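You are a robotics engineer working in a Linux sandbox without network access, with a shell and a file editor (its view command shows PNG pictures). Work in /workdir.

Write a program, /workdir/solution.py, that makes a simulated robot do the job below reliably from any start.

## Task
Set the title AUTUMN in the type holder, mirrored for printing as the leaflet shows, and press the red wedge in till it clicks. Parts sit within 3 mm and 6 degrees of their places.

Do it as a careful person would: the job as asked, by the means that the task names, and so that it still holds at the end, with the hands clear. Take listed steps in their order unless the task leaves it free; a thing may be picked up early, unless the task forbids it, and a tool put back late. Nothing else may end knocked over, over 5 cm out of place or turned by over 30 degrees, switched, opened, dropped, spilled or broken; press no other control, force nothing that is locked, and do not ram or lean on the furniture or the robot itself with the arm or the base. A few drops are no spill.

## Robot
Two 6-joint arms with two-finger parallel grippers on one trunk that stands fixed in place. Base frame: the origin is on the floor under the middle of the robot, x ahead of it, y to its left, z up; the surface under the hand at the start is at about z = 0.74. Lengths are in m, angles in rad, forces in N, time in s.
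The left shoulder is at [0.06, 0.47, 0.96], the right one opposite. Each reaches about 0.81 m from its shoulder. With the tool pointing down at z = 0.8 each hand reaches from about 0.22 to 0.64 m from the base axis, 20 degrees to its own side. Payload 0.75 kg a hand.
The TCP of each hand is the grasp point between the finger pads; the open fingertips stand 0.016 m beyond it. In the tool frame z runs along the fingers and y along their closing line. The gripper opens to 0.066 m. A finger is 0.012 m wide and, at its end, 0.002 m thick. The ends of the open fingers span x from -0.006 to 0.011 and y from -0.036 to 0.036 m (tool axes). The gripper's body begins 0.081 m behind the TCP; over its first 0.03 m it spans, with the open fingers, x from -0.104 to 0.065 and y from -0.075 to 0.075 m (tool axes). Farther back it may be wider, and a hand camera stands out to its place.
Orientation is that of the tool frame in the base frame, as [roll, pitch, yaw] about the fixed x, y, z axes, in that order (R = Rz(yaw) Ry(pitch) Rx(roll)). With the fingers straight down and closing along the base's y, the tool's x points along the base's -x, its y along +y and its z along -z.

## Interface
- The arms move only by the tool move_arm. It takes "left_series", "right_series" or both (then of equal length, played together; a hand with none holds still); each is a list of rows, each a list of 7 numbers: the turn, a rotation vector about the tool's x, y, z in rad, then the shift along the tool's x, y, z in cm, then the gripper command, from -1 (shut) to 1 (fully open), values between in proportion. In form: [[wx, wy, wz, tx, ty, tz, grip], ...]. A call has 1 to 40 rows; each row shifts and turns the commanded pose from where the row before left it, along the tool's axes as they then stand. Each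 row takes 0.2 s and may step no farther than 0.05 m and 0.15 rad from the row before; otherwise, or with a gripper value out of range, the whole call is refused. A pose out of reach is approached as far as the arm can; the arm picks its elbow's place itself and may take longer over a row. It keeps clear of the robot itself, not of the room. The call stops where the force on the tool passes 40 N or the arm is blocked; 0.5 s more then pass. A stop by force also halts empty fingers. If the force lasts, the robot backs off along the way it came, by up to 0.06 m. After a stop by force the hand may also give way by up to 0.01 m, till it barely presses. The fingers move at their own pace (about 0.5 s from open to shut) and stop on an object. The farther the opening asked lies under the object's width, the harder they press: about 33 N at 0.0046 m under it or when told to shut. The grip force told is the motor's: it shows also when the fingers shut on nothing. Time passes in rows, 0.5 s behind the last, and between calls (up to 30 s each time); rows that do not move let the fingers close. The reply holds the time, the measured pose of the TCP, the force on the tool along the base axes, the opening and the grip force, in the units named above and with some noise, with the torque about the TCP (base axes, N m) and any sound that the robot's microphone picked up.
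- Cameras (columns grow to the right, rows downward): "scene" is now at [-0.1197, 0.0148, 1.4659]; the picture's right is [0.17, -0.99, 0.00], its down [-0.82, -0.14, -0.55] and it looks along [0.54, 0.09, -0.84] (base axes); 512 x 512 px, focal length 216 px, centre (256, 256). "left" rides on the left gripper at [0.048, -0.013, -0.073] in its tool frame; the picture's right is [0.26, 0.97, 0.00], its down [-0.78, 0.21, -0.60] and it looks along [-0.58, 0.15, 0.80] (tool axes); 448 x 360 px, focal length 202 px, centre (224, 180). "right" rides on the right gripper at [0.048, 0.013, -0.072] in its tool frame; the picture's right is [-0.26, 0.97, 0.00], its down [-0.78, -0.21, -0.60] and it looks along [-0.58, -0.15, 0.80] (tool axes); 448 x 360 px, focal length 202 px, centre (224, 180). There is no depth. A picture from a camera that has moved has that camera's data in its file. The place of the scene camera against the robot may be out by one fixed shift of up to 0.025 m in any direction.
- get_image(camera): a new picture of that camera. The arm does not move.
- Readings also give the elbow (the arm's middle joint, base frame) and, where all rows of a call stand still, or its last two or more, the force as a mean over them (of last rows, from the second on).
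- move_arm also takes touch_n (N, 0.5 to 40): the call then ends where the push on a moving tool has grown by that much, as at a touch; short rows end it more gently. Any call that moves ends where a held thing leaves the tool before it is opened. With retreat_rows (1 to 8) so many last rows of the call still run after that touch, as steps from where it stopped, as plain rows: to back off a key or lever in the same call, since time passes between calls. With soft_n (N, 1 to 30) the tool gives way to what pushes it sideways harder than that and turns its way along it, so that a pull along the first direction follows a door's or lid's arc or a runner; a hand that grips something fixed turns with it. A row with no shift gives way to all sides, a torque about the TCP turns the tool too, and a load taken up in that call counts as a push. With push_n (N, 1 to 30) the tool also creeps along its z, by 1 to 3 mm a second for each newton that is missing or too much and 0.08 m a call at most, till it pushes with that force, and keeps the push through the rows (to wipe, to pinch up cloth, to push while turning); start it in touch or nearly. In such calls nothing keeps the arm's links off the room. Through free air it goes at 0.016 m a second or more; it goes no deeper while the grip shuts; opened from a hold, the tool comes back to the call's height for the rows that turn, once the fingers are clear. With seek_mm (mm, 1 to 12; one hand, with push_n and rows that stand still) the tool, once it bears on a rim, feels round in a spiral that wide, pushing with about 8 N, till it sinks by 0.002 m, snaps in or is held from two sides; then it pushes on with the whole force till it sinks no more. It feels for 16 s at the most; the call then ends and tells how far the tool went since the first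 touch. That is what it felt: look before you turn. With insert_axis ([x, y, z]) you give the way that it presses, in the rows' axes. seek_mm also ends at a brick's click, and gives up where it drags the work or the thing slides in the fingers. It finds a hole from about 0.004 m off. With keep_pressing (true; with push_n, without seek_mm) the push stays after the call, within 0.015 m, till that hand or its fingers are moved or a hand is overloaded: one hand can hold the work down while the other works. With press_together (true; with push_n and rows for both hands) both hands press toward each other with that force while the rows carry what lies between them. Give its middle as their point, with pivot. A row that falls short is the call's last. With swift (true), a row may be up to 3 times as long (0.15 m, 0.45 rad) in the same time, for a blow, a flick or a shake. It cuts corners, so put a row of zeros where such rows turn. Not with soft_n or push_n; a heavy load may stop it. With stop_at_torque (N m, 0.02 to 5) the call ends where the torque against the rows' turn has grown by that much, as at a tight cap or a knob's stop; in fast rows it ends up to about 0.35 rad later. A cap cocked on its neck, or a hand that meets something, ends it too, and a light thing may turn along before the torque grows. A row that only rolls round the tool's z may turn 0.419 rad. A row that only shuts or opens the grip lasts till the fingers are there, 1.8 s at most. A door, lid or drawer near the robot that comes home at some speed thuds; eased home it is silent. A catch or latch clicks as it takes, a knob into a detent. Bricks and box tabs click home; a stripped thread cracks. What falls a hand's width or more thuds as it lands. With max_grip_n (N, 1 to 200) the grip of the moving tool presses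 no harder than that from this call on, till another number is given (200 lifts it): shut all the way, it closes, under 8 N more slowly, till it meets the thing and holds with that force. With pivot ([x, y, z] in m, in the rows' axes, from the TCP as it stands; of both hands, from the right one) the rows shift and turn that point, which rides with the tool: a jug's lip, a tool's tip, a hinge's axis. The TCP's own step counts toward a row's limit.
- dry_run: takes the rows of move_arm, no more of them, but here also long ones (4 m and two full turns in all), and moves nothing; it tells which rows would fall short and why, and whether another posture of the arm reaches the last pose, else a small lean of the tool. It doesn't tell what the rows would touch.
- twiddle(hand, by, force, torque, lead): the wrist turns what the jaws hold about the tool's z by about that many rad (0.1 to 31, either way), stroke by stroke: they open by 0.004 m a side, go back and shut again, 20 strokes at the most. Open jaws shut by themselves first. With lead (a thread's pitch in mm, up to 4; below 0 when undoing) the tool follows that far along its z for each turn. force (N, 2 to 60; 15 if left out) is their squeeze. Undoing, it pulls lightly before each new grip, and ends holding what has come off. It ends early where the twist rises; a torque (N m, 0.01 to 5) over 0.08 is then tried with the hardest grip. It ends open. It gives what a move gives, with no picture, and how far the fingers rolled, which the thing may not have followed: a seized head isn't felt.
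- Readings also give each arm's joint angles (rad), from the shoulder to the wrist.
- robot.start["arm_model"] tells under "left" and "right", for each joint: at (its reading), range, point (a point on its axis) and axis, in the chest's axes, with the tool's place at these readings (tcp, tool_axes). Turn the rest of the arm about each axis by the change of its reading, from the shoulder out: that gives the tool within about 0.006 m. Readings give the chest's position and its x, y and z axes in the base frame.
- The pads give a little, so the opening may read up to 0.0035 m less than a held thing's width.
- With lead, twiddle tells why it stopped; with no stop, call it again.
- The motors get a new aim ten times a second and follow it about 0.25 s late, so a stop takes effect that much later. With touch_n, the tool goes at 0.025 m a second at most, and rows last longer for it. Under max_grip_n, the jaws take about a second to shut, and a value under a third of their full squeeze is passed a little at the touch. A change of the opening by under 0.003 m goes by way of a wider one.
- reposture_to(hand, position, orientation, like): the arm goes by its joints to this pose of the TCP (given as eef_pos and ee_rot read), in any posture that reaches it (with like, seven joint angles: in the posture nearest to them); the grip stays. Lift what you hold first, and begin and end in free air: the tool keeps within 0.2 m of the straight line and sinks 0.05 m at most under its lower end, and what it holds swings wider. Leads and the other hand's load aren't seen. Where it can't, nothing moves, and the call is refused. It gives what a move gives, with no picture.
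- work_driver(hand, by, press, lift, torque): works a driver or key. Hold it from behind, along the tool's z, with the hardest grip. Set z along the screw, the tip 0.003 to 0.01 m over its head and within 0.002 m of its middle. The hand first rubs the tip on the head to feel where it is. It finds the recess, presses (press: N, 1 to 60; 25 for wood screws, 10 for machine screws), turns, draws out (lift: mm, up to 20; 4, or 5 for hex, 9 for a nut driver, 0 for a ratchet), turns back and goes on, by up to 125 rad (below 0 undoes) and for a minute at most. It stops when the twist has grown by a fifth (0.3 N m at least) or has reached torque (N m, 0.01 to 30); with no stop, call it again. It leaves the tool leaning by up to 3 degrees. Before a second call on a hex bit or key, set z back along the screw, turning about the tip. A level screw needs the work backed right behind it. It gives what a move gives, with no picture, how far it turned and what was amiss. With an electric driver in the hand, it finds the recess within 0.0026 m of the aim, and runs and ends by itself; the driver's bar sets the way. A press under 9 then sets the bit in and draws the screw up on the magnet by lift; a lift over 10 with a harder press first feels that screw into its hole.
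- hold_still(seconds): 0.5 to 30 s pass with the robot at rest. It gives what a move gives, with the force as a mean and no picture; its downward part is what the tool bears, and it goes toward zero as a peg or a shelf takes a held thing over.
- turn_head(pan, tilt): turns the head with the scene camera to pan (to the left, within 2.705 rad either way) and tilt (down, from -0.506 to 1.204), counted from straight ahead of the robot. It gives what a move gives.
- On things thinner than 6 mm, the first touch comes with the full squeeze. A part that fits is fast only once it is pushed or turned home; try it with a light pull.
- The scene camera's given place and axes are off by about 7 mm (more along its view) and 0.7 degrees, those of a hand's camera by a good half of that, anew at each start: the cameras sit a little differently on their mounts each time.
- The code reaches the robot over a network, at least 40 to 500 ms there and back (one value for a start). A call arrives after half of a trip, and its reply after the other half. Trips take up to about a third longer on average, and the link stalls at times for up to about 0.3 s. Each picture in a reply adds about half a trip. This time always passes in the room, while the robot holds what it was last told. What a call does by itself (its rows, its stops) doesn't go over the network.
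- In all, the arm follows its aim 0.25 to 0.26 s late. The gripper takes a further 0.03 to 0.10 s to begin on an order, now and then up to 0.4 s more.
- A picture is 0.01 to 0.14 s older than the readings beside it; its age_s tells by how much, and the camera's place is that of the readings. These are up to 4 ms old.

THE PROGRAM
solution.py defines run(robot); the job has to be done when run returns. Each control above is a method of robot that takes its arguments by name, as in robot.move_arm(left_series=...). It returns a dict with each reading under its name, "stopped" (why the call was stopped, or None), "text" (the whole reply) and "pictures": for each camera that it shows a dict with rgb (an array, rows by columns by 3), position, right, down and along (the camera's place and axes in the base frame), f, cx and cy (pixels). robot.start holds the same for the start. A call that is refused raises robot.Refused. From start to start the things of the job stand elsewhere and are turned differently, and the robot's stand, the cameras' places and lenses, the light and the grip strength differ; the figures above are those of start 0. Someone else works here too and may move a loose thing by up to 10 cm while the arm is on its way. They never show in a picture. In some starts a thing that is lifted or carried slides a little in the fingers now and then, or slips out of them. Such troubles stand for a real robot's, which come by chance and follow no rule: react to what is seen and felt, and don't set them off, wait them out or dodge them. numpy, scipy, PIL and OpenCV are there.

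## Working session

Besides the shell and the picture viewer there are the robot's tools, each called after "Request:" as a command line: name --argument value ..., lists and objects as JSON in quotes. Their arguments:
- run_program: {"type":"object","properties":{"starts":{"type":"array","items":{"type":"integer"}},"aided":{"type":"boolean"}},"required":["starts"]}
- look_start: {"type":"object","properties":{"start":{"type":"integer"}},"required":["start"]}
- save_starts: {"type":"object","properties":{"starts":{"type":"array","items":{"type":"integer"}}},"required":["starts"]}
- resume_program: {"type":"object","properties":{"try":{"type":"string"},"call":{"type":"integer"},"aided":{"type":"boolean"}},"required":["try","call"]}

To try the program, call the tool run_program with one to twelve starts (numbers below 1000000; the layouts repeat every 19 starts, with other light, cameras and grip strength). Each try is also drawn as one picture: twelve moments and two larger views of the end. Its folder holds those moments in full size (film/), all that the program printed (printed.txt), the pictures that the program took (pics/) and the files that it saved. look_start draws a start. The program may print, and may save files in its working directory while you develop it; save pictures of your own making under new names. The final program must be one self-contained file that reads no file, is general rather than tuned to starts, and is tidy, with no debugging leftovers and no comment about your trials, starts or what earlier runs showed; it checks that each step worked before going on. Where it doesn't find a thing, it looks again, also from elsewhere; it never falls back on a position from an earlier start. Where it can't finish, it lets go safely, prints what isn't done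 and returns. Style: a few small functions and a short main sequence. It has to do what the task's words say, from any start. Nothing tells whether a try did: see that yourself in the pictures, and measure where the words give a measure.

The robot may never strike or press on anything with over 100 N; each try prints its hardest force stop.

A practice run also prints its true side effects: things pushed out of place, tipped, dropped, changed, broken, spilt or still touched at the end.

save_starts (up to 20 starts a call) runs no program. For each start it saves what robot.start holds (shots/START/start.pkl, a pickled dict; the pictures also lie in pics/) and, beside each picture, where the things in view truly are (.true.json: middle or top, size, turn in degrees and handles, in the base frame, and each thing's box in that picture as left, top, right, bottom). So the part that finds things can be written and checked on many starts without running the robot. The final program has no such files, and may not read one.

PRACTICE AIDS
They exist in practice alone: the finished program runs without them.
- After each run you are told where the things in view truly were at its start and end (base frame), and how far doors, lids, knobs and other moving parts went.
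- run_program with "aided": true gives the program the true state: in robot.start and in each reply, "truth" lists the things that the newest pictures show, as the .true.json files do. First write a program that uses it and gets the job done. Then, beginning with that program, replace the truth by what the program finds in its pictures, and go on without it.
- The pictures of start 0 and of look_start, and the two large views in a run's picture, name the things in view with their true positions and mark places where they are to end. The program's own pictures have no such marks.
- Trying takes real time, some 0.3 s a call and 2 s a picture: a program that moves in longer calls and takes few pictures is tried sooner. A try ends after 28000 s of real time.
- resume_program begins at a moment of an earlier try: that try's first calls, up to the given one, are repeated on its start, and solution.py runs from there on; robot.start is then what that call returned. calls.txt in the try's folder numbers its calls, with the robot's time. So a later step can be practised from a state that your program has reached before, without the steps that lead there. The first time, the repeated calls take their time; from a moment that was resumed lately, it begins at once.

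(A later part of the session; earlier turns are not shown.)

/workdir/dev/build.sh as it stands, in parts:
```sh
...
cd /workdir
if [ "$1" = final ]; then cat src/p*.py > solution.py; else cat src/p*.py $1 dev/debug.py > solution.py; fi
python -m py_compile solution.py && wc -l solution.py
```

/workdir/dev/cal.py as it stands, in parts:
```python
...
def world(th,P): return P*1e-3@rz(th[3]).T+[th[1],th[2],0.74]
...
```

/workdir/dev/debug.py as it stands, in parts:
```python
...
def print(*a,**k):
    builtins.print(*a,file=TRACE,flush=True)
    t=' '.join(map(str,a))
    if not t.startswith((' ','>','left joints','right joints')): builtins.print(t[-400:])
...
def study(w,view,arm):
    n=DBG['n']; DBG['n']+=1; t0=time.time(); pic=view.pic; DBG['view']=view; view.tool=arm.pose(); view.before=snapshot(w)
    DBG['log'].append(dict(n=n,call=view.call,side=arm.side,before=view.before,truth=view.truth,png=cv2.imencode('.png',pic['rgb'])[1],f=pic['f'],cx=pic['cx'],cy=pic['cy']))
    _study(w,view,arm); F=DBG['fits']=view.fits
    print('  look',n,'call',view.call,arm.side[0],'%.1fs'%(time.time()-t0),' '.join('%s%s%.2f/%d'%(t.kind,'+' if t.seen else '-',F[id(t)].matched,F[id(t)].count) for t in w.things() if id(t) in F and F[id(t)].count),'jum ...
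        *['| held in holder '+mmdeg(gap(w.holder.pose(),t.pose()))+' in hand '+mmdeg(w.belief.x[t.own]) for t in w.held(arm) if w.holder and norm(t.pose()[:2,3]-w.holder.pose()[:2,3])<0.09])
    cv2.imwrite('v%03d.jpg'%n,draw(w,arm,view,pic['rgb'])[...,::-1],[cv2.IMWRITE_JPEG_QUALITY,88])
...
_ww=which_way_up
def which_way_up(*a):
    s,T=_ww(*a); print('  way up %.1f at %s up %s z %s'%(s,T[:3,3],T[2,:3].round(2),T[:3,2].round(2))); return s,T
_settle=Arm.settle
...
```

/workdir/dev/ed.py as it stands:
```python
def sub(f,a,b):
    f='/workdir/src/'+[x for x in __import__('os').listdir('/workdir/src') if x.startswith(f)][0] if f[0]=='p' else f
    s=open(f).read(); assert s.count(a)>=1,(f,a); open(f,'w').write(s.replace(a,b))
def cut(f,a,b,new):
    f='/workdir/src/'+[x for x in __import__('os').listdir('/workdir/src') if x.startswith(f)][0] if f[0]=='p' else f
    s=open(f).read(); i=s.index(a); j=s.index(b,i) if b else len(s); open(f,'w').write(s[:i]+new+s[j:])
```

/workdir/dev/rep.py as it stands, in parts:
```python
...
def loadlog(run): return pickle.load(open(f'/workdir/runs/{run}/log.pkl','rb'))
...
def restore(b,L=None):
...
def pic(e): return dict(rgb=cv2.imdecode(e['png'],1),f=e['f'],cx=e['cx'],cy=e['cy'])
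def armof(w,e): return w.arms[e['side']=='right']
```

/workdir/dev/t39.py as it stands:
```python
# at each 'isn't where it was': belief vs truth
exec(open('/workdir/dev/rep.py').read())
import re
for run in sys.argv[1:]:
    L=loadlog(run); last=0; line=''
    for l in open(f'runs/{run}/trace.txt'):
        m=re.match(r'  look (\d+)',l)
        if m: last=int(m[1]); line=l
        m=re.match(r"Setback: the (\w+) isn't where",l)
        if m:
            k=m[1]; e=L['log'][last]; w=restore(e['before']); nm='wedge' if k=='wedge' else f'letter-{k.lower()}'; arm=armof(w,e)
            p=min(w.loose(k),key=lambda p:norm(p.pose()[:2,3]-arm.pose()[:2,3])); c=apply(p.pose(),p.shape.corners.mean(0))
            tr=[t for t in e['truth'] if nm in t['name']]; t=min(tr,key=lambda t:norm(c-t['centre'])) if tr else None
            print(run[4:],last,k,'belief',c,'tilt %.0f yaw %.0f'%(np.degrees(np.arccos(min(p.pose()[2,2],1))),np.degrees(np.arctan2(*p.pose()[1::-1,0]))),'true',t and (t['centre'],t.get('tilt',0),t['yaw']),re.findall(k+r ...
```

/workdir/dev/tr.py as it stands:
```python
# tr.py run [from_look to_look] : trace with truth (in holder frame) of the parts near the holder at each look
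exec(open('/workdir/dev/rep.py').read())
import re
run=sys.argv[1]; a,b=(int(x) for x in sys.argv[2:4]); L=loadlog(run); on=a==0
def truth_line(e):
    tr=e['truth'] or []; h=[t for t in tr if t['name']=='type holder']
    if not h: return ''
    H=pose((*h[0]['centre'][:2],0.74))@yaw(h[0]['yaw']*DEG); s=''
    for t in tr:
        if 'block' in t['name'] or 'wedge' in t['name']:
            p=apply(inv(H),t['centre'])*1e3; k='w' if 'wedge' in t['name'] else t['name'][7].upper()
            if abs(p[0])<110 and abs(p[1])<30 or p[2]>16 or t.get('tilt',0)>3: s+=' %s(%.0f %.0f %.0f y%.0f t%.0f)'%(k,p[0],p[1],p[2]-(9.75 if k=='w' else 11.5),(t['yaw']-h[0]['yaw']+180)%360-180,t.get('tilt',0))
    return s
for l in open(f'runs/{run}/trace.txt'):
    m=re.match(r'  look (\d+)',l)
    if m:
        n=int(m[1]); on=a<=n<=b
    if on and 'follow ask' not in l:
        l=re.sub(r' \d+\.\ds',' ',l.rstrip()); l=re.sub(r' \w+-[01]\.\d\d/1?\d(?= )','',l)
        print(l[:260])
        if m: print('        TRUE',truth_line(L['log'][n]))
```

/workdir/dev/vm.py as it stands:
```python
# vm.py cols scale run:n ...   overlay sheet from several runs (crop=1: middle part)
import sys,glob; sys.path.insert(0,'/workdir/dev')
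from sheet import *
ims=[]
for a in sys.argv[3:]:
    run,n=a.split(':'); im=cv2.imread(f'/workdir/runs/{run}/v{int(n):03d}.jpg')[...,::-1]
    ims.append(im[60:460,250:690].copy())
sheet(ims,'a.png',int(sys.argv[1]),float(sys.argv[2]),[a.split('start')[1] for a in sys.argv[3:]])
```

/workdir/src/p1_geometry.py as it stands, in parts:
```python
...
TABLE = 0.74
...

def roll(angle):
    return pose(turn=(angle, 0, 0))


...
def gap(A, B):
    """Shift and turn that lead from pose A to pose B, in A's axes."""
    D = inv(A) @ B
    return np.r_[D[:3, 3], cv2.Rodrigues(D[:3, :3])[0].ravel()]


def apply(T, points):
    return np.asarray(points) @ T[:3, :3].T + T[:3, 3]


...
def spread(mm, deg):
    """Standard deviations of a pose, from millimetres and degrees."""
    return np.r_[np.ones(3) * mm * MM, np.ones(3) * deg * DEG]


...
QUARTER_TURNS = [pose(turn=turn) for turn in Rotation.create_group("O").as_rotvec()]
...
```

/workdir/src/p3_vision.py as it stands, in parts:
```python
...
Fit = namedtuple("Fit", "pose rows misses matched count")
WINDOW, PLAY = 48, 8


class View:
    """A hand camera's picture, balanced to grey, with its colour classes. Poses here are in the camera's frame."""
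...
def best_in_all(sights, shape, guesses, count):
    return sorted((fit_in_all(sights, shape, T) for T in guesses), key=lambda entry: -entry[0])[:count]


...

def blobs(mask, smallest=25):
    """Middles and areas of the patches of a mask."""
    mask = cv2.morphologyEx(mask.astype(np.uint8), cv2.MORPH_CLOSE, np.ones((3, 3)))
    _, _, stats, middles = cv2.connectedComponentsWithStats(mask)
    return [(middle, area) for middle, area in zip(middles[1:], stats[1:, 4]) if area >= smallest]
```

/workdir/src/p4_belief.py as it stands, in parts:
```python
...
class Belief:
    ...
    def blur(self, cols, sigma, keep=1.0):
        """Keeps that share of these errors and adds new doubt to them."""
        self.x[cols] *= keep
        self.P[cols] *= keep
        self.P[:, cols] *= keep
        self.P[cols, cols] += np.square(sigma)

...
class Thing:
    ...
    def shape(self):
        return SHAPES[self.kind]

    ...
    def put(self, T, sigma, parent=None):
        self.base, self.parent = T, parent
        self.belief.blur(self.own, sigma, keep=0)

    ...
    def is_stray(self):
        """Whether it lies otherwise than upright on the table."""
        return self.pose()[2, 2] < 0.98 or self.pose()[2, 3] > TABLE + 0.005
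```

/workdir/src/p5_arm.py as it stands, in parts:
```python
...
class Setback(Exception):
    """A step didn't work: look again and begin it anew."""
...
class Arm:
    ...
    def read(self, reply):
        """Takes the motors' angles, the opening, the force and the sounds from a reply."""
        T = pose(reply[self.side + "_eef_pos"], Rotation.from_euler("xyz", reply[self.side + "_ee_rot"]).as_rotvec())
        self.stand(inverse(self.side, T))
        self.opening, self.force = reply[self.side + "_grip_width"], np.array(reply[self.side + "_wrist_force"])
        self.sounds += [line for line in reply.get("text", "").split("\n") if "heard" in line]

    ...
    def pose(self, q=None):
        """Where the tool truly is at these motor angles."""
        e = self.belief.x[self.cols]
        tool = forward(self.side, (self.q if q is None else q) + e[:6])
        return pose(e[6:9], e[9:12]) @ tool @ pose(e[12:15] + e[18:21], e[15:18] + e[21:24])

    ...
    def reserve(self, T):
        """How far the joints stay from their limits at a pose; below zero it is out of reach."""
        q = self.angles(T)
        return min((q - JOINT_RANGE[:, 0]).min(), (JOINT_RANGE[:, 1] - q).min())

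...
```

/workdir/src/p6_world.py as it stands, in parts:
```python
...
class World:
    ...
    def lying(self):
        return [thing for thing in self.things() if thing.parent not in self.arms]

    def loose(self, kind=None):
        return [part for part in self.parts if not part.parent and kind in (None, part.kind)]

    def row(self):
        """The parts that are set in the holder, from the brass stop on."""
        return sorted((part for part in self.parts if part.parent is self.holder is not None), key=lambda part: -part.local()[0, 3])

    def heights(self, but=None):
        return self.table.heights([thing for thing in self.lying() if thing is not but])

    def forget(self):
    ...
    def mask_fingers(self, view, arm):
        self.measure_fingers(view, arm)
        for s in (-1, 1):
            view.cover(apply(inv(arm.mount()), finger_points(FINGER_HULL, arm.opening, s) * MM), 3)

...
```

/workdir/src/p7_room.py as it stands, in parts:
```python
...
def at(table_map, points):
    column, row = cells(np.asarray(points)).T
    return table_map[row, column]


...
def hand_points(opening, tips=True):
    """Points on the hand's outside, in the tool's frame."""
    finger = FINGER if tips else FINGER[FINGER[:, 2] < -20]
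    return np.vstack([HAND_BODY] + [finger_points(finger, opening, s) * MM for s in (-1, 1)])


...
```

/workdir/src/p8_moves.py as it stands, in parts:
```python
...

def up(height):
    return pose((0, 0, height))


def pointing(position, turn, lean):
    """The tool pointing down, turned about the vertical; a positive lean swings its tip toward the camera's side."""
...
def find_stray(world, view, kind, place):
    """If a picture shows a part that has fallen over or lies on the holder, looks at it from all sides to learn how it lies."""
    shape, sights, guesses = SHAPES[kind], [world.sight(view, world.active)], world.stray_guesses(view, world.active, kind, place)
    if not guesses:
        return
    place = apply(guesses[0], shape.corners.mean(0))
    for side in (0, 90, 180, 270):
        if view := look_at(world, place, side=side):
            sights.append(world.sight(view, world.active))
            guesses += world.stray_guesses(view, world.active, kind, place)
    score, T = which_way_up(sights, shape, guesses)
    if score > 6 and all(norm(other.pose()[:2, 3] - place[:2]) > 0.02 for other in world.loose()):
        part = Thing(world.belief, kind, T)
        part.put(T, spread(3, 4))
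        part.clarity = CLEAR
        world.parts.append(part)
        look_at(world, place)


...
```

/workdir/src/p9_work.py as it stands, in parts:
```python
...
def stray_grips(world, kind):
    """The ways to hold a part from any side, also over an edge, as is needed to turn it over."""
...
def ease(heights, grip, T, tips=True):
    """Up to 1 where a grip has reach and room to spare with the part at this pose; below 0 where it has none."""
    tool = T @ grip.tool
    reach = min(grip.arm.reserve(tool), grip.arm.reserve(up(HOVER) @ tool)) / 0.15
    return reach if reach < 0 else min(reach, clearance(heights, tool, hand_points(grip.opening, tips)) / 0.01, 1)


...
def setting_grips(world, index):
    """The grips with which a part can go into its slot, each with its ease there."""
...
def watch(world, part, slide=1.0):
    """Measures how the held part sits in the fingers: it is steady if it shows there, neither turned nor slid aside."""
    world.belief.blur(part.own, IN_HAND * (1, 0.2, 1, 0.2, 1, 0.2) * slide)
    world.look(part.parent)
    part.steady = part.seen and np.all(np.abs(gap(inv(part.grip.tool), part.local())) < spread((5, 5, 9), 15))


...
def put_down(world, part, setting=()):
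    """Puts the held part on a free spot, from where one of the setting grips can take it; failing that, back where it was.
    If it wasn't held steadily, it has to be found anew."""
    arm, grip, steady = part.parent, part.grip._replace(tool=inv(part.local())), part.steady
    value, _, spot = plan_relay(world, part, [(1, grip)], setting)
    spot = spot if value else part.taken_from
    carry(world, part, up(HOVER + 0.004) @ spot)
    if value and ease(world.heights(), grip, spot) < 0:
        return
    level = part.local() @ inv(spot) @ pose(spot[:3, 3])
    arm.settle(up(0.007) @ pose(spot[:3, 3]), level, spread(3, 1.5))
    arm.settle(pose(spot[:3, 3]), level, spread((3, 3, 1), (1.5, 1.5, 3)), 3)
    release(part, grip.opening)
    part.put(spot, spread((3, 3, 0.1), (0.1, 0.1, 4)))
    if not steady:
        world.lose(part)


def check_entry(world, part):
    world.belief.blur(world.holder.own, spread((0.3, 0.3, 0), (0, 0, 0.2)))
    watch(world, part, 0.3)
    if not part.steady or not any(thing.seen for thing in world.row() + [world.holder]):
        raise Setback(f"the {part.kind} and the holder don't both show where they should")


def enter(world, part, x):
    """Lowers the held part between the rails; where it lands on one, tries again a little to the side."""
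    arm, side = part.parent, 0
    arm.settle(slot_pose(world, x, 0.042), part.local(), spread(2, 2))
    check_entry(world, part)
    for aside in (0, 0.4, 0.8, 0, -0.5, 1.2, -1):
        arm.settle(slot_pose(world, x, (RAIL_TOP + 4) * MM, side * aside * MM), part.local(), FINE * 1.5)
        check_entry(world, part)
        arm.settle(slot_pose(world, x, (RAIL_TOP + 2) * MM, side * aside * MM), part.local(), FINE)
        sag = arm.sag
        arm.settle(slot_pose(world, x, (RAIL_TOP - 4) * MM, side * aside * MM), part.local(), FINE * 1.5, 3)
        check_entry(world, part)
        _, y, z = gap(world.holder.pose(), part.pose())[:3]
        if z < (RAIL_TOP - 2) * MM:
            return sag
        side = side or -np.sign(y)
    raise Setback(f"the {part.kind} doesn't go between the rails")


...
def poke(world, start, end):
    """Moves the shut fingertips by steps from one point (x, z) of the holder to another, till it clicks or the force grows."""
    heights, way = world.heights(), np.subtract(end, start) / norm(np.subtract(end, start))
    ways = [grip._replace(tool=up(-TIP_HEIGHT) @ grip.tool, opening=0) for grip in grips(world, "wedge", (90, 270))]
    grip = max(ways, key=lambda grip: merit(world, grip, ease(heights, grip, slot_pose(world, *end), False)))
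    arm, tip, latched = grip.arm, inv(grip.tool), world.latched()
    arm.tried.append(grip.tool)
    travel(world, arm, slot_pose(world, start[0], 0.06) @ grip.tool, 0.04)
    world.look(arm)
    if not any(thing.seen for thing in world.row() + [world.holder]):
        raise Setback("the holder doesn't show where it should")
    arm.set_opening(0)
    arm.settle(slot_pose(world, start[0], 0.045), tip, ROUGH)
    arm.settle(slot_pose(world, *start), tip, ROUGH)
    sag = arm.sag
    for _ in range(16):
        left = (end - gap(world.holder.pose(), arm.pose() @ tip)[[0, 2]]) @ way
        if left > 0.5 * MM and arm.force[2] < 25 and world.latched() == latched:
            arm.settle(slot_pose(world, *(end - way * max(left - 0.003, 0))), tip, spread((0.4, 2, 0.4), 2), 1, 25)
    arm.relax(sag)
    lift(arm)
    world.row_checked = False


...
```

```bash
cd /workdir; cat > /tmp/e.py <<'E'
exec(open('dev/ed.py').read())
cut('p9','def check_entry(world, part):','def enter(','''def check_entry(world, part):
    """Measures the held part against the holder, which has to show in this picture or the one before."""
    shown = world.holder_shows()
    world.belief.blur(world.holder.own, spread((0.3, 0.3, 0), (0, 0, 0.2)))
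    watch(world, part, 0.3)
    if not part.steady or not (shown or world.holder_shows()):
        raise Setback(f"the {part.kind} and the holder don't both show where they should")


''')
sub('p9','''    if not any(thing.seen for thing in world.row() + [world.holder]):
        raise Setback("the holder doesn't''','''    if not world.holder_shows():
        raise Setback("the holder doesn't''')
sub('p6','''    def heights(self, but=None):''','''    def holder_shows(self):
        return any(thing.seen for thing in self.row() + [self.holder])

    def heights(self, but=None):''')
E
python /tmp/e.py; grep -n -E "call 33[0-9]|call 34[0-3]" runs/019_start4025/trace.txt | cut -c1-170; python dev/tr.py 023_start2013 78 84 | cut -c1-200;  python dev/tr.py 023_start2010 109 122 | cut -c1-200
```

```text
446:  look 67 call 331 r 0.8s T+0.81/46 U+0.86/39 A+0.88/45 U+0.80/42 W+0.94/69 V+0.93/62 wedge-1.00/14 holder+0.94/133 jump [0.0 0.3 0.3 -0.1 0.1 -0.2]
447:> check_row call 331 
448:> look_at call 331    
451:  look 68 call 334 l 0.9s T+0.93/59 U-1.00/9 M+0.98/86 U+0.95/63 W+0.95/37 V+1.00/55 wedge-1.00/14 holder+0.90/158 jump [-4.6 0.4 2.2 0.5 -0.0 0.2]
452:> look_at call 334    
455:  look 69 call 337 r 0.8s T+0.94/36 U+1.00/57 A+0.77/65 W+0.99/93 V+1.00/49 holder+0.85/56 jump [-1.6 3.3 3.2 -0.1 -0.4 0.3]
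457:> search call 337  N
458:> look_at call 337    
460:  look 70 call 339 r 0.3s  jump [0.0 0.0 0.0 0.0 0.0 0.0]
461:> look_at call 339    
463:  look 71 call 342 r 0.1s  jump [0.0 -0.0 0.0 0.0 0.0 0.0]
464:> look_at call 342    
  look 78 call 292 r  A+0.78/56 U+0.81/43 T+0.78/50 U+0.89/39 M+0.89/62 N+0.84/62 holder+0.98/126 jump [0.6 0.4 -0.8 -0.2 -0.0 0.0]
        TRUE  A(71 -0 15 y0 t0) U(47 0 15 y0 t0) T(25 1 15 y0 t0) U(3 -0 15 y0 t0) M(-24 0 15 y0 t0) N(-54 1 15 y-1 t0)
> check_row call 292
> look_at call 292
  look 79 call 294 r  A+0.80/65 U+0.97/64 T+0.89/52 U+0.85/56 M+0.94/29 W+0.97/41 V+0.98/62 holder+0.88/102 jump [-3.9 2.2 2.2 -0.5 -0.4 0.3]
        TRUE  A(71 -0 15 y0 t0) U(47 0 15 y0 t0) T(25 1 15 y0 t0) U(3 -0 15 y0 t0) M(-24 0 15 y0 t0) N(-54 1 15 y-1 t0)
> look_at call 294
  look 80 call 297 l  M+0.90/61 N+0.83/76 V+0.97/62 holder+0.80/82 jump [0.2 2.1 2.2 0.2 -0.6 0.1]
        TRUE  A(71 -0 15 y0 t0) U(47 0 15 y0 t0) T(25 1 15 y0 t0) U(3 -0 15 y0 t0) M(-24 0 15 y0 t0) N(-54 1 15 y-1 t0)
  row True A[71.5 -0.4 15.7 -1.9 -1.1 0.2] U[46.1 0.5 15.2 -0.7 0.3 -0.0] T[24.9 0.2 15.3 -0.4 -0.6 0.2] U[2.3 -0.0 15.3 -0.2 -0.4 -0.4] M[-24.9 0.0 15.2 -0.6 0.8 -0.4] N[-55.1 0.7 15.6 0.3 0.5 -1.3]
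> search call 297  wedge
> look_at call 297
  look 81 call 299 l  U+0.84/26 M+0.93/77 N+0.90/82 V+0.94/62 holder+0.69/116 jump [-1.3 0.5 0.3 -0.0 -0.4 0.2]
        TRUE  A(71 -0 15 y0 t0) U(47 0 15 y0 t0) T(25 1 15 y0 t0) U(3 -0 15 y0 t0) M(-24 0 15 y0 t0) N(-54 1 15 y-1 t0)
> find_stray call 299   wedge
  strays look 81 wedge 4
> look_at call 299
> look_at call 299
> look_at call 299
> look_at call 299
  way up 8.8 at [0.539 0.057 0.736] up [ 0.31 -0.15  0.94] z [-0.28  0.2   0.94]
> look_at call 299
  look 82 call 301 l  T+1.00/33 U+1.00/42 M+0.90/75 N+0.90/75 V+0.95/41 wedge+0.92/31 holder+0.82/143 jump [-0.1 -0.3 -0.3 0.4 0.2 0.3]
        TRUE  A(71 -0 15 y0 t0) U(47 0 15 y0 t0) T(25 1 15 y0 t0) U(3 -0 15 y0 t0) M(-24 0 15 y0 t0) N(-54 1 15 y-1 t0)
> plan call 301  wedge
> pick call 301  wedge left lean -10 open 39
  look 83 call 303 l  T+0.67/24 U+0.81/37 M+0.79/59 N+0.62/69 wedge-0.25/35 holder+0.78/32 jump [2.0 -1.9 0.7 -0.2 -0.3 -0.1]
        TRUE  A(71 -0 15 y0 t0) U(47 0 15 y0 t0) T(25 1 15 y0 t0) U(3 -0 15 y0 t0) M(-24 0 15 y0 t0) N(-54 1 15 y-1 t0)
  SETBACK in pick : the wedge isn't where it was
Setback: the wedge isn't where it was.
> recover call 303
> survey call 304
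  look 84 call 306 l  U+0.75/37 M+0.80/63 N+0.72/75 W+0.97/93 holder+0.87/93 jump [0.1 0.4 -0.0 0.2 0.3 -0.0]
        TRUE  A(71 -0 15 y0 t0) U(47 0 15 y0 t0) T(25 1 15 y0 t0) U(3 -0 15 y0 t0) M(-24 0 15 y0 t0) N(-54 1 15 y-1 t0)
  look 109 call 457 l   jump [0.0 0.0 0.0 0.0 0.0 0.0]
        TRUE  A(71 -0 15 y0 t0) U(47 -1 15 y0 t0) T(25 -0 15 y0 t0) U(3 -0 15 y0 t0) M(-24 -1 15 y0 t0) N(-54 -0 15 y0 t0) w(-238 -27 -3 y57 t90)
  strays look 109 wedge 4
> look_at call 457
  look 110 call 460 l  holder+0.87/31 jump [1.4 0.6 0.4 0.3 0.1 -0.4]
        TRUE  A(71 -0 15 y0 t0) U(47 -1 15 y0 t0) T(25 -0 15 y0 t0) U(3 -0 15 y0 t0) M(-24 -1 15 y0 t0) N(-54 -0 15 y0 t0) w(-238 -27 -3 y57 t90)
  strays look 110 wedge 4
> look_at call 460
  way up 12.7 at [0.518 0.1   0.748] up [ 1.   -0.   -0.01] z [-0.84  0.54 -0.01]
> look_at call 460
  look 111 call 462 l  wedge+1.00/28 holder+0.87/60 jump [0.5 0.4 0.0 -0.0 0.1 -0.0]
        TRUE  A(71 -0 15 y0 t0) U(47 -1 15 y0 t0) T(25 -0 15 y0 t0) U(3 -0 15 y0 t0) M(-24 -1 15 y0 t0) N(-54 -0 15 y0 t0) w(-238 -27 -3 y57 t90)
> plan call 462  wedge
> pick call 462  wedge left lean 0 open 31
  look 112 call 466 l  wedge+1.00/35 jump [1.1 -0.8 -0.3 0.0 0.0 -0.1]
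        TRUE  A(71 -0 15 y0 t0) U(47 -1 15 y0 t0) T(25 -0 15 y0 t0) U(3 -0 15 y0 t0) M(-24 -1 15 y0 t0) N(-54 -0 15 y0 t0) w(-238 -27 -3 y57 t90)
    settle 1  from [13.0 -3.0 -2.3 -0.0 -1.7 0.5] to [-1.5 -1.4 0.9 -0.0 -0.6 -0.1] F [0.2 0.8 1.8]
    settle 2 FAIL from [18.5 -2.0 1.4 -0.0 -0.6 -0.1] to [4.4 -1.5 0.5 -0.5 -0.7 -0.3] F [-8.8  4.9 15.3]
  look 113 call 470 l  wedge+1.00/33 jump [0.4 0.0 -0.0 -0.0 -0.1 -0.0]
        TRUE  A(71 -0 15 y0 t0) U(47 -1 15 y0 t0) T(25 -0 15 y0 t0) U(3 -0 15 y0 t0) M(-24 -1 15 y0 t0) N(-54 -0 15 y0 t0) w(-238 -27 -3 y57 t90)
    settle 0 FAIL from [4.2 -1.8 0.5 -0.3 -0.2 -0.0] to [4.2 -1.8 0.5 -0.3 -0.2 -0.0] F [-8.8  4.9 15.3]
> put_down call 471  wedge
> carry call 471  wedge [0.395 0.095 0.783]
!! find_in_hand look 114 wedge True [3.8 -3.6 1.2 0.7 -0.4 2.6]
  look 114 call 474 l  wedge+0.74/35 jump [-0.0 0.1 -0.3 0.0 0.0 0.2]
        TRUE  A(71 -0 15 y0 t0) U(47 -1 15 y0 t0) T(25 -0 15 y0 t0) U(3 -0 15 y0 t0) M(-24 -1 15 y0 t0) N(-54 -0 15 y0 t0) w(-217 -136 28 y64 t91)
    settle 1  from [4.9 1.7 30.1 0.8 -2.6 1.4] to [-2.4 2.2 0.2 0.5 0.2 0.3] F [-8.1  7.1  2.6]
    settle 2 FAIL from [-2.4 2.2 7.2 0.5 0.2 0.3] to [0.4 -1.7 5.2 -0.6 -0.2 0.8] F [-0.3  0.6 19. ]
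> search call 479  wedge
> look_at call 479
  look 115 call 482 l   jump [-0.0 0.0 0.0 0.0 0.0 0.0]
        TRUE  A(71 -0 15 y0 t0) U(47 -1 15 y0 t0) T(25 -0 15 y0 t0) U(3 -0 15 y0 t0) M(-24 -1 15 y0 t0) N(-54 -0 15 y0 t0) w(-215 -142 -3 y179 t90)
> find_stray call 482   wedge
  strays look 115 wedge 4
> look_at call 482
  look 116 call 484 l  jump [0.0 -0.0 0.0 0.0 0.0 0.0]
        TRUE  A(71 -0 15 y0 t0) U(47 -1 15 y0 t0) T(25 -0 15 y0 t0) U(3 -0 15 y0 t0) M(-24 -1 15 y0 t0) N(-54 -0 15 y0 t0) w(-215 -142 -3 y179 t90)
  strays look 116 wedge 4
> look_at call 484
  look 117 call 486 l   jump [-0.0 -0.0 0.0 0.0 0.0 0.0]
        TRUE  A(71 -0 15 y0 t0) U(47 -1 15 y0 t0) T(25 -0 15 y0 t0) U(3 -0 15 y0 t0) M(-24 -1 15 y0 t0) N(-54 -0 15 y0 t0) w(-215 -142 -3 y179 t90)
  strays look 117 wedge 4
> look_at call 486
  look 118 call 488 l  V+1.00/52 jump [0.6 1.0 0.6 0.0 -0.3 -0.1]
        TRUE  A(71 -0 15 y0 t0) U(47 -1 15 y0 t0) T(25 -0 15 y0 t0) U(3 -0 15 y0 t0) M(-24 -1 15 y0 t0) N(-54 -0 15 y0 t0) w(-215 -142 -3 y179 t90)
  strays look 118 wedge 4
> look_at call 488
  look 119 call 490 l  V+0.93/60 W+0.88/85 jump [0.1 0.2 -0.2 -0.0 -0.2 -0.1]
        TRUE  A(71 -0 15 y0 t0) U(47 -1 15 y0 t0) T(25 -0 15 y0 t0) U(3 -0 15 y0 t0) M(-24 -1 15 y0 t0) N(-54 -0 15 y0 t0) w(-215 -142 -3 y179 t90)
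  strays look 119 wedge 4
  way up 11.8 at [0.395 0.089 0.746] up [ 0.97 -0.02  0.23] z [-0.01 -0.97  0.23]
> look_at call 490
  look 120 call 492 l  V+0.63/32 W+0.91/88 wedge+1.00/28 holder+0.96/35 jump [-0.3 0.6 -0.1 -0.1 -0.1 0.0]
        TRUE  A(71 -0 15 y0 t0) U(47 -1 15 y0 t0) T(25 -0 15 y0 t0) U(3 -0 15 y0 t0) M(-24 -1 15 y0 t0) N(-54 -0 15 y0 t0) w(-215 -142 -3 y179 t90)
> plan call 492  wedge
> pick call 492  wedge right lean 22 open 41
  look 121 call 497 r  wedge-0.56/28 jump [0.0 -0.0 -0.0 0.0 0.0 0.0]
        TRUE  A(71 -0 15 y0 t0) U(47 -1 15 y0 t0) T(25 -0 15 y0 t0) U(3 -0 15 y0 t0) M(-24 -1 15 y0 t0) N(-54 -0 15 y0 t0) w(-215 -142 -3 y179 t90)
  SETBACK in pick : the wedge isn't where it was
Setback: the wedge isn't where it was.
> recover call 497
> survey call 498
  look 122 call 501 r  A+0.82/48 T+0.93/33 U+0.86/41 M+0.81/86 N+0.90/57 U+0.77/50 W+1.00/83 holder+1.00/79 jump [0.2 0.9 -0.6 0.1 0.1 -0.2]
        TRUE  A(71 -0 15 y0 t0) U(47 -1 15 y0 t0) T(25 -0 15 y0 t0) U(3 -0 15 y0 t0) M(-24 -1 15 y0 t0) N(-54 -0 15 y0 t0) w(-215 -142 -3 y179 t90)
```

```bash
cd /workdir; python dev/t39.py 023_start2013 023_start2010; python dev/vm.py 4 0.38 023_start2013:78 023_start2013:82 023_start2013:83 023_start2013:97 023_start2010:120 023_start2010:121 023_start2010:171 023_start2010:172 023_start2009:113 023_start2009:122 023_start2014:26 023_start2014:30
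```

```text
start2013 6 A belief [0.397 0.052 0.75 ] tilt 0 yaw 38 true ([0.411, 0.146, 0.752], 0, 36.0) []
start2013 83 wedge belief [0.535 0.059 0.744] tilt 17 yaw -9 true ([0.537, 0.064, 0.75], 0, -10.0) ['wedge-0.25/35']
start2013 97 wedge belief [0.534 0.064 0.748] tilt 14 yaw -10 true ([0.537, 0.064, 0.75], 0, -10.0) ['wedge-0.35/33']
start2013 118 wedge belief [0.536 0.062 0.748] tilt 18 yaw -8 true ([0.537, 0.064, 0.75], 0, -10.0) ['wedge-0.46/29']
start2013 129 wedge belief [0.531 0.062 0.748] tilt 11 yaw -10 true ([0.537, 0.064, 0.75], 0, -10.0) ['wedge-0.35/32']
start2013 158 wedge belief [0.524 0.071 0.75 ] tilt 6 yaw 170 true ([0.537, 0.064, 0.75], 0, -10.0) ['wedge-0.47/35']
start2013 172 wedge belief [0.533 0.063 0.746] tilt 9 yaw -10 true ([0.537, 0.064, 0.75], 0, -10.0) ['wedge-0.51/35']
start2010 121 wedge belief [0.395 0.081 0.749] tilt 75 yaw 90 true ([0.394, 0.094, 0.747], 90, 90.0) ['wedge-0.56/28']
start2010 231 wedge belief [0.346 0.052 0.753] tilt 91 yaw -60 true ([0.349, 0.062, 0.755], 90, -49.0) ['wedge-0.11/35']
start2010 261 wedge belief [0.354 0.048 0.752] tilt 91 yaw 131 true ([0.349, 0.062, 0.755], 90, -49.0) ['wedge-0.41/35']
```

View /workdir/pics/a.png

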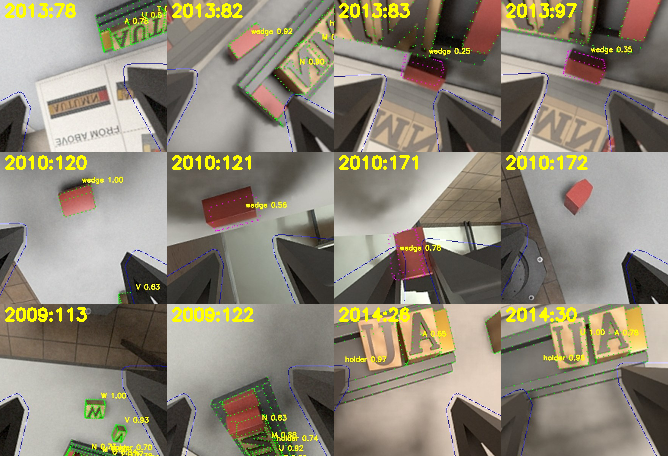

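```bash
cd /workdir; python dev/tr.py 023_start2014 29 30 | cut -c1-200; cat > dev/t51.py <<'E'
exec(open('/workdir/dev/rep.py').read())
L=loadlog('023_start2014'); e=L['log'][30]; w=restore(e['before'],L); a=armof(w,e); v=View(pic(e)); w.mask_fingers(v,a); w.study(v,a)
p=[p for p in w.loose('U') if p.is_stray()][0]
print(gap(w.holder.pose(),p.pose())/spread(1,1))
h=w.heights(but=p)
for nm,G in (('set',[g for _,g in setting_grips(w,1)]),('stray',list(stray_grips(w,'U')))):
    r=sorted([(ease(h,g,p.pose()),g.arm.reserve(p.pose()@g.tool),g) for g in G],key=lambda x:-x[0])
    r=[x for x in r if x[1]>0]
    for x in r[:5]:
        g=x[2]; P=apply(p.pose()@g.tool,hand_points(g.opening)); c=P[:,2]-TABLE-at(h,P); i=c.argmin()
        print(nm,'%.2f %.2f'%x[:2],g.arm.side,g.tool[:3,2].round(2),g.opening,'worst pt',hand_points(g.opening)[i]*1e3,'h',at(h,P)[i])
E
python dev/t51.py; cat dev/t35.py | head -40
```

```text
  look 29 call 110 r  A+0.86/66 N+0.94/76 holder+0.82/244 jump [1.6 -0.4 1.1 0.5 0.1 0.1]
        TRUE  A(70 0 15 y-2 t0) U(42 2 19 y-6 t23)
  strays look 29 U 4
> look_at call 110
> look_at call 110
  way up 20.3 at [ 0.496 -0.056  0.76 ] up [0.02 0.39 0.92] z [-0.39  0.07  0.92]
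> look_at call 110
  look 30 call 112 r  A+0.78/67 W+0.97/78 M+1.00/65 U+1.00/65 holder+0.96/195 jump [-0.3 0.2 1.3 -0.2 -0.0 -0.2]
        TRUE  A(70 0 15 y-2 t0) U(42 2 19 y-6 t23)
> plan call 112  U
  SETBACK in plan : no hand can take the U
Setback: no hand can take the U.
> recover call 112
> survey call 113
[42.509  6.154 20.589 22.652 -2.329 -6.314]
set -0.09 0.15 right [-0.17  0.   -0.98] 0.039 worst pt [ -3.5 -22.5  16. ] h 0.023277346
set -0.09 0.32 right [-0.17  0.   -0.98] 0.039 worst pt [ 7.5 22.5 16. ] h 0.023277346
set -0.10 0.18 right [-0.34  0.   -0.94] 0.039 worst pt [ 7.5 22.5 16. ] h 0.023277346
set -0.10 0.18 right [-0.34  0.   -0.94] 0.039 worst pt [ -3.5 -22.5  16. ] h 0.023277346
set -0.10 0.06 right [-0.42  0.   -0.91] 0.039 worst pt [ -3.5 -22.5  16. ] h 0.023277346
stray -0.24 0.21 right [ 0. -0. -1.] 0.041999999999999996 worst pt [-3.5 24.  16. ] h 0.023277346
stray -0.24 0.11 right [ 0.  0. -1.] 0.041999999999999996 worst pt [  7.5 -24.   16. ] h 0.023277346
stray -0.41 0.12 right [-0.37  0.   -0.93] 0.041999999999999996 worst pt [ -3.5 -24.   16. ] h 0.023277346
stray -0.41 0.12 right [-0.37 -0.   -0.93] 0.041999999999999996 worst pt [ 7.5 24.  16. ] h 0.023277346
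stray -0.43 0.14 left [ 0.37  0.   -0.93] 0.041999999999999996 worst pt [  7.5 -24.   16. ] h 0.023277346
# multi-view stray reading on logged look-rounds
exec(open('/workdir/dev/rep.py').read())
import re
for run in sys.argv[1:]:
    L=loadlog(run); kinds={int(m[1]):m[2] for m in re.finditer(r'strays look (\d+) (\w+)',open(f'runs/{run}/trace.txt').read())}
    groups=[]
    for l in open(f'runs/{run}/trace.txt'):
        if l.startswith('> find_stray'): groups.append([])
        m=re.match(r'  strays look (\d+)',l)
        if m: groups[-1].append(int(m[1]))
    for g in [g for g in groups if len(g)>=3][:int(__import__('os').environ.get('N',9))]:
        t0=time.time(); sights=[]; guesses=[]; kind=kinds[g[0]]; shape=SHAPES[kind]; nm='wedge' if kind=='wedge' else f'letter-{kind.lower()}'; cnt=[]
        for n in g:
            e=L['log'][n]; w=restore(e['before'],L); arm=armof(w,e); v=View(pic(e)); w.mask_fingers(v,arm); w.study(v,arm)
            tr=max([t for t in e['truth'] if nm in t['name']],key=lambda t:t.get('tilt',0)+(t['centre'][2]>0.755)*(t['centre'][2]<0.765))
            sights.append(w.sight(v,arm)); gs=w.stray_guesses(v,arm,kind,np.array(tr['centre'])); guesses+=gs; cnt.append(len(gs))
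        if not guesses: print(run,g,'none'); continue
        s,T=which_way_up(sights,shape,guesses); c=apply(T,shape.corners)
        print(run[4:],g[0],kind,cnt,'score %.1f'%s,'low %.1f'%((c[:,2].min()-TABLE)*1e3),'up',T[2,:3].round(2),'z',T[:3,2].round(2),'| true',tr['yaw'],tr.get('tilt'),'%.0fs'%(time.time()-t0),flush=True)
```

```bash
cd /workdir; python dev/tr.py 023_start2010 141 172 | grep -v -E "look_at|strays look" | sed -E 's/ A\(71.*N\([^)]*\)//; s/ jump.*//' | cut -c1-150 | awk '/TRUE/{if($0==p)next; p=$0} {print}' | grep -v -E "^  look [0-9]+ call [0-9]+ [lr] *([A-Z][+-][0-9./]+ *|holder[+-][0-9./]+ *)*$"
```

```text
  look 141 call 549 l  N+0.92/21 W+0.93/88 V+0.63/34 wedge+1.00/28 holder+0.91/47
        TRUE  w(-215 -142 -3 y179 t90)
> plan call 549  wedge
> pick call 549  wedge left lean 90 open 41
  look 142 call 551 l  A+0.64/35 U-0.48/26 W+0.87/72 V+0.94/60 wedge+0.95/36 holder+0.82/61
    settle 1  from [9.9 -0.4 -1.5 -0.0 -0.1 1.0] to [1.2 0.4 -1.0 0.3 -0.3 -0.3] F [ 2.8 -2.   3.2]
    settle 2  from [20.8 0.3 -4.4 0.3 -0.3 -0.3] to [1.6 -0.4 1.0 1.2 0.2 -0.1] F [-5.7  7.5 17.1]
  look 143 call 555 l  A+0.80/34 T+0.69/17 U-0.48/35 W+0.89/64 V+0.91/60 wedge+0.87/31 holder+0.85/65
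    settle 0 FAIL from [1.9 -0.8 1.2 1.0 0.8 0.2] to [1.9 -0.8 1.2 1.0 0.8 0.2] F [-5.7  7.5 17.1]
> put_down call 556  wedge
> carry call 556  wedge [0.38  0.065 0.783]
  look 144 call 558 l  wedge+0.91/34
        TRUE  w(-191 -167 27 y87 t100)
    settle 1  from [1.4 -2.6 25.6 0.1 -5.0 -0.2] to [-0.5 -0.5 0.4 -0.2 0.1 -0.0] F [-7.3  8.2  2.7]
    settle 3 FAIL from [-0.5 -0.5 7.4 -0.2 0.1 -0.0] to [1.5 -1.8 3.4 -0.3 -0.4 -0.4] F [-7.6  7.7 14.3]
> search call 564  wedge
        TRUE  w(-192 -168 -3 y-93 t90)
> find_stray call 566   wedge
  way up 14.0 at [0.357 0.063 0.746] up [-1.  0.  0.] z [ 1.   -0.04  0.  ]
  look 150 call 576 l  W+0.95/89 wedge+1.00/28 holder+0.97/39
> plan call 576  wedge
> pick call 576  wedge left lean 0 open 31
  look 151 call 578 l  W+0.91/84 V+0.69/29 wedge+0.78/35
    settle 1  from [-11.0 -4.9 1.1 -0.4 1.3 0.4] to [0.5 1.3 -0.5 -0.3 0.5 -0.1] F [ 1.8 -2.8  1.5]
    settle 1 FAIL from [-19.4 -1.2 -0.2 -0.3 0.5 -0.1] to [-4.8 0.9 0.1 0.1 0.2 0.1] F [-5.6  8.1 14.4]
  look 152 call 581 l  W+0.81/67 V+0.77/30 wedge+0.88/35
    settle 0 FAIL from [-4.7 1.1 -0.6 -0.1 -0.4 -2.1] to [-4.7 1.1 -0.6 -0.1 -0.4 -2.1] F [-5.6  8.1 14.4]
> put_down call 582  wedge
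> carry call 582  wedge [0.35  0.095 0.783]
!! find_in_hand look 153 wedge False [-4.0 0.5 -0.0 -0.0 -0.0 14.4]
  look 153 call 584 l  wedge-0.95/32
        TRUE  w(-209 -190 28 y-106 t92)
    settle 2  from [1.7 -2.0 27.3 -7.4 -13.0 0.0] to [0.1 0.4 0.2 -0.0 -0.1 -0.1] F [-7.6  8.4  3.3]
    settle 2 FAIL from [0.1 0.4 7.2 -0.0 -0.1 -0.1] to [1.8 -2.1 3.4 -0.5 -0.4 0.7] F [ 0.2  0.5 17.4]
> search call 590  wedge
        TRUE  w(-208 -189 -3 y150 t90)
> find_stray call 595   wedge
  way up 10.0 at [0.339 0.069 0.749] up [ 0.91  0.04 -0.41] z [ 0.44  0.8  -0.41]
  look 159 call 607 l  W-0.58/63 wedge+1.00/28
> plan call 607  wedge
> pick call 607  wedge left lean 68 open 41
  look 160 call 609 l  W-0.23/25 wedge+0.97/28
    settle 1  from [13.0 4.3 -5.4 -0.2 -0.5 -0.2] to [-1.2 -0.8 0.6 -0.1 -0.2 0.4] F [0.1 0.7 2.6]
    settle 1 FAIL from [18.1 0.2 -4.4 -0.1 -0.2 0.4] to [4.5 -1.2 -1.2 -0.1 -0.2 0.4] F [-3.2  3.4 12.2]
  look 161 call 612 l  wedge+0.93/31
    settle 0 FAIL from [4.7 -1.3 -1.5 -0.0 -0.9 0.4] to [4.7 -1.3 -1.5 -0.0 -0.9 0.4] F [-3.2  3.4 12.2]
> put_down call 613  wedge
> carry call 613  wedge [0.38  0.065 0.783]
  look 162 call 615 l  wedge+1.00/32
        TRUE  w(-193 -166 28 y83 t104)
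    settle 1  from [-1.4 -0.9 24.2 1.6 1.9 0.3] to [-0.8 1.2 -0.4 0.0 0.2 0.1] F [-4.1  2.   1.5]
    settle 1 FAIL from [-0.8 1.2 6.6 0.0 0.2 0.1] to [-0.1 0.7 6.2 -0.1 -0.1 0.3] F [ 1.8 -1.5 14.1]
> search call 619  wedge
        TRUE  w(-195 -171 -3 y-88 t90)
> find_stray call 621   wedge
  way up 13.2 at [0.354 0.064 0.746] up [-1.   -0.02 -0.  ] z [ 1.    0.06 -0.  ]
  look 168 call 631 l  W+0.95/89 wedge+1.00/28 holder+1.00/34
> plan call 631  wedge
> pick call 631  wedge right lean 0 open 31
  look 169 call 634 r  wedge+1.00/21
    settle 1  from [-1.6 -0.1 -8.5 -0.5 0.4 -0.7] to [-0.8 0.3 1.4 -0.0 -0.0 -0.1] F [-4.3 -4.9  3.4]
    settle 3 FAIL from [-20.8 -0.4 1.3 -0.0 -0.0 -0.1] to [-2.4 1.6 0.9 0.0 -0.3 -0.1] F [-4.  -3.5 12.6]
  look 170 call 639 r  wedge+1.00/28
        TRUE  w(-195 -171 -3 y-88 t90) W(-6 -164 2 y2 t7)
    settle 0 FAIL from [-2.3 2.1 0.8 -0.3 0.5 -1.5] to [-2.3 2.1 0.8 -0.3 0.5 -1.5] F [-4.  -3.5 12.6]
> put_down call 640  wedge
> carry call 640  wedge [0.35  0.065 0.79 ]
!! find_in_hand look 171 wedge False [0.2 0.1 -0.0 -0.0 -0.0 -14.9]
  look 171 call 642 r  wedge-0.78/35
        TRUE  w(-190 -197 40 y30 t91)
    settle 2  from [0.9 1.8 28.9 13.6 6.9 0.7] to [1.5 0.4 0.9 0.3 -0.4 -0.6] F [-7.1 -9.2  1.1]
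    settle 1  from [1.5 0.4 7.9 0.3 -0.4 -0.6] to [0.0 -0.9 0.9 -0.0 -0.2 0.0] F [-4.2 -7.5  3.8]
> search call 647  wedge
        TRUE  w(-184 -196 5 y29 t90)
> find_stray call 652   wedge
```

```bash
cd /workdir; (N=4 python dev/t35.py 023_start2013 023_start2008 023_start2011 023_start2015 023_start2014 > /tmp/a0.txt & N=9 python dev/t35.py 023_start2010 023_start2009 > /tmp/b0.txt; wait); cat > /tmp/e.py <<'E'
exec(open('dev/ed.py').read())
cut('p3','def which_way_up(','def blobs(','''def laid_flat(shape, T):
    """The nearest pose in which a part lies flat on the table."""
    axis, middle = T[:3, np.abs(T[2, :3]).argmax()], apply(T, shape.corners.mean(0))
    axis = axis * np.sign(axis[2])
    T = pose(middle, np.cross(axis, (0, 0, 1)) / np.sinc(np.arccos(min(axis[2], 1)) / np.pi)) @ pose(-middle) @ T
    return up(TABLE - apply(T, shape.corners)[:, 2].min()) @ T


def which_way_up(sights, shape, guesses):
    """The best of these poses and of their quarter turns, with its score and its doubt. Lying flat on the table is likeliest."""
    middle = pose(shape.corners.mean(0))
    for count in (2, 1):
        guesses = [T @ middle @ turn @ inv(middle) for _, T in best_in_all(sights, shape, guesses, count) for turn in QUARTER_TURNS]
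    score, T = best_in_all(sights, shape, guesses, 1)[0]
    flat_score, flat = best_in_all(sights, shape, [laid_flat(shape, guess) for guess in guesses], 1)[0]
    if flat_score > 0.75 * score and abs(apply(flat, shape.corners)[:, 2].min() - TABLE) < 0.007:
        return flat_score, laid_flat(shape, flat), LYING
    return score, T, spread(3, 4)


''')
sub('p8','''def up(height):
    return pose((0, 0, height))


''','')
sub('p1','''def roll(angle):''','''def up(height):
    return pose((0, 0, height))


def roll(angle):''')
sub('p3','''WINDOW, PLAY = 48, 8
''','''WINDOW, PLAY = 48, 8
LYING = spread((3, 3, 0.1), (0.1, 0.1, 4))
''')
sub('p9','''part.put(spot, spread((3, 3, 0.1), (0.1, 0.1, 4)))''','''part.put(spot, LYING)''')
sub('p8','''    score, T = which_way_up(''','''    score, T, doubt = which_way_up(''')
sub('p8','''part.put(T, spread(3, 4))''','''part.put(T, doubt)''')
sub('p6','''        return self.table.heights([thing for thing in self.lying() if thing is not but])
''','''        """The map of heights without one part. To get at a stray one, the fingers may brush the holder."""
        heights = self.table.heights([thing for thing in self.lying() if thing is not but])
        return np.maximum(heights - 0.004, 0) if but and but.is_stray() else heights
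''')
sub('dev/debug.py',"s,T=_ww(*a); print('  way up %.1f at %s up %s z %s'%(s,T[:3,3],T[2,:3].round(2),T[:3,2].round(2))); return s,T","s,T,d=_ww(*a); print('  way up %.1f at %s up %s z %s'%(s,T[:3,3],T[2,:3].round(2),T[:3,2].round(2))); return s,T,d")
sub('dev/t35.py',"s,T=which_way_up","s,T,_=which_way_up")
E
python /tmp/e.py; (N=4 python dev/t35.py 023_start2013 023_start2008 023_start2011 023_start2015 023_start2014 > /tmp/a1.txt & N=9 python dev/t35.py 023_start2010 023_start2009 > /tmp/b1.txt; wait); cat /tmp/a0.txt /tmp/b0.txt | sed -E 's/\[[0-9, ]+\] score//; s/\|.*//' > /tmp/x0; cat /tmp/a1.txt /tmp/b1.txt | sed -E 's/.*score//' > /tmp/x1; paste /tmp/x0 /tmp/x1
```

```text
start2008 78 wedge  6.2 low -3.0 up [ 1.   -0.04 -0.03] z [ 0.84 -0.55 -0.03] 	 9.8 low 0.0 up [-1.  0. -0.] z [ 0.83 -0.55 -0.  ] | true 146.0 90 6s
start2011 50 M  16.6 low 2.1 up [-0.03 -0.02 -1.  ] z [-0.03 -0.01 -1.  ] 	 16.7 low 0.0 up [ 0.  0. -1.] z [ 0. -0. -1.] | true -129.0 180 10s
start2011 59 M  21.0 low -0.4 up [ 0.01 -0.99  0.12] z [ 0.5  -0.86  0.12] 	 19.1 low 0.0 up [-0. -1. -0.] z [ 0.5  -0.87 -0.  ] | true -149.0 90 11s
start2011 95 wedge  11.3 low -0.0 up [ 1.   -0.01  0.01] z [-0.94 -0.35  0.01] 	 11.2 low 0.0 up [-1. -0. -0.] z [-0.94 -0.35 -0.  ] | true 30.0 90 7s
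023_start2011 [104, 105, 106, 107, 108] none	023_start2011 [104, 105, 106, 107, 108] none
start2015 44 M  21.6 low -0.9 up [1.   0.   0.01] z [-0.29  0.96  0.01] 	 21.7 low 0.0 up [ 1. -0. -0.] z [-0.29  0.96 -0.  ] | true -93.0 90 11s
start2015 82 wedge  11.4 low -1.5 up [ 1.   -0.01 -0.  ] z [ 0.21 -0.98 -0.  ] 	 11.4 low 0.0 up [-1. -0.  0.] z [ 0.21 -0.98  0.  ] | true -79.0 90 5s
start2015 90 wedge  12.3 low -0.8 up [1.   0.01 0.03] z [0.01 1.   0.03] 	 12.2 low 0.0 up [ 1.  0. -0.] z [ 0.01  1.   -0.  ] | true 90.0 90 7s
023_start2015 [99, 100, 101, 102, 103] none	023_start2015 [99, 100, 101, 102, 103] none
start2014 27 U  20.3 low 14.1 up [0.02 0.39 0.92] z [-0.39  0.07  0.92] 	 20.3 low 14.1 up [0.02 0.39 0.92] z [-0.39  0.07  0.92] | true -96.0 23 6s
start2014 38 U  21.6 low 13.7 up [0.02 0.38 0.92] z [-0.38  0.06  0.92] 	 21.6 low 13.7 up [0.02 0.38 0.92] z [-0.38  0.06  0.92] | true -96.0 23 5s
start2014 49 U  17.8 low 15.5 up [0.02 0.38 0.93] z [-0.37  0.06  0.93] 	 17.8 low 15.5 up [0.02 0.38 0.93] z [-0.37  0.06  0.93] | true -96.0 22 7s
start2014 61 U  19.8 low 13.4 up [0.05 0.38 0.92] z [-0.37  0.09  0.92] 	 19.8 low 13.4 up [0.05 0.38 0.92] z [-0.37  0.09  0.92] | true -96.0 22 6s
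start2010 40 U  18.3 low -0.6 up [ 1.   -0.01 -0.03] z [-0.22 -0.97 -0.03] 	 18.4 low 0.0 up [ 1.  0. -0.] z [-0.22 -0.97 -0.  ] | true 77.0 90 8s
start2010 48 U  14.9 low -0.7 up [-0.  1.  0.] z [0.02 1.   0.  ] 	 16.3 low 0.0 up [ 0.  1. -0.] z [ 0.02  1.   -0.  ] | true 179.0 90 10s
start2010 57 U  14.8 low -2.5 up [0.01 1.   0.09] z [-1.    0.04  0.09] 	 16.3 low 0.0 up [ 0.  1. -0.] z [-1.    0.04 -0.  ] | true -90.0 90 10s
start2010 107 wedge  12.7 low 0.4 up [ 1.   -0.   -0.01] z [-0.84  0.54 -0.01] 	 12.8 low 0.0 up [1. 0. 0.] z [-0.84  0.54  0.  ] | true -32.0 90 6s
start2010 115 wedge  7.8 low -1.9 up [-0.99  0.06  0.16] z [-0.05 -0.99  0.16] 	 7.1 low 0.0 up [1. 0. 0.] z [-0.01 -1.    0.  ] | true 90.0 90 5s
start2010 130 wedge  -3.3 low -6.0 up [-1.    0.02  0.06] z [-0.03 -1.    0.06] 	 -1.6 low 0.0 up [1. 0. 0.] z [-0.03 -1.    0.  ] | true 90.0 90 7s
start2010 136 wedge  9.1 low 1.6 up [ 0.98 -0.01 -0.2 ] z [ 0.01  0.98 -0.2 ] 	 12.1 low 0.0 up [-1.  0. -0.] z [ 0. -1. -0.] | true 90.0 90 6s
start2010 145 wedge  12.2 low -1.2 up [ 1. -0.  0.] z [ 1.   -0.04  0.  ] 	 12.2 low 0.0 up [ 1. -0.  0.] z [ 1.   -0.04  0.  ] | true 178.0 90 6s
start2010 154 wedge  4.9 low -3.9 up [-1.   -0.03  0.06] z [-0.47 -0.88  0.06] 	 5.8 low 0.0 up [1. 0. 0.] z [0.48 0.87 0.  ] | true 61.0 90 4s
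start2009 120 wedge  3.9 low 19.5 up [0.41 0.11 0.9 ] z [0.06 0.42 0.9 ] 	 3.9 low 19.5 up [0.41 0.11 0.9 ] z [0.06 0.42 0.9 ] | true 66.0 25 5s
start2009 147 wedge  5.6 low 22.0 up [-0.31  0.02  0.95] z [0.14 0.27 0.95] 	 5.6 low 22.0 up [-0.31  0.02  0.95] z [0.14 0.27 0.95] | true 66.0 25 5s
start2009 159 wedge  7.5 low 20.4 up [-0.38 -0.12  0.92] z [0.04 0.39 0.92] 	 7.5 low 20.4 up [-0.38 -0.12  0.92] z [0.04 0.39 0.92] | true 66.0 25 5s
023_start2009 [166, 167, 168, 169, 170] none	023_start2009 [166, 167, 168, 169, 170] none
```

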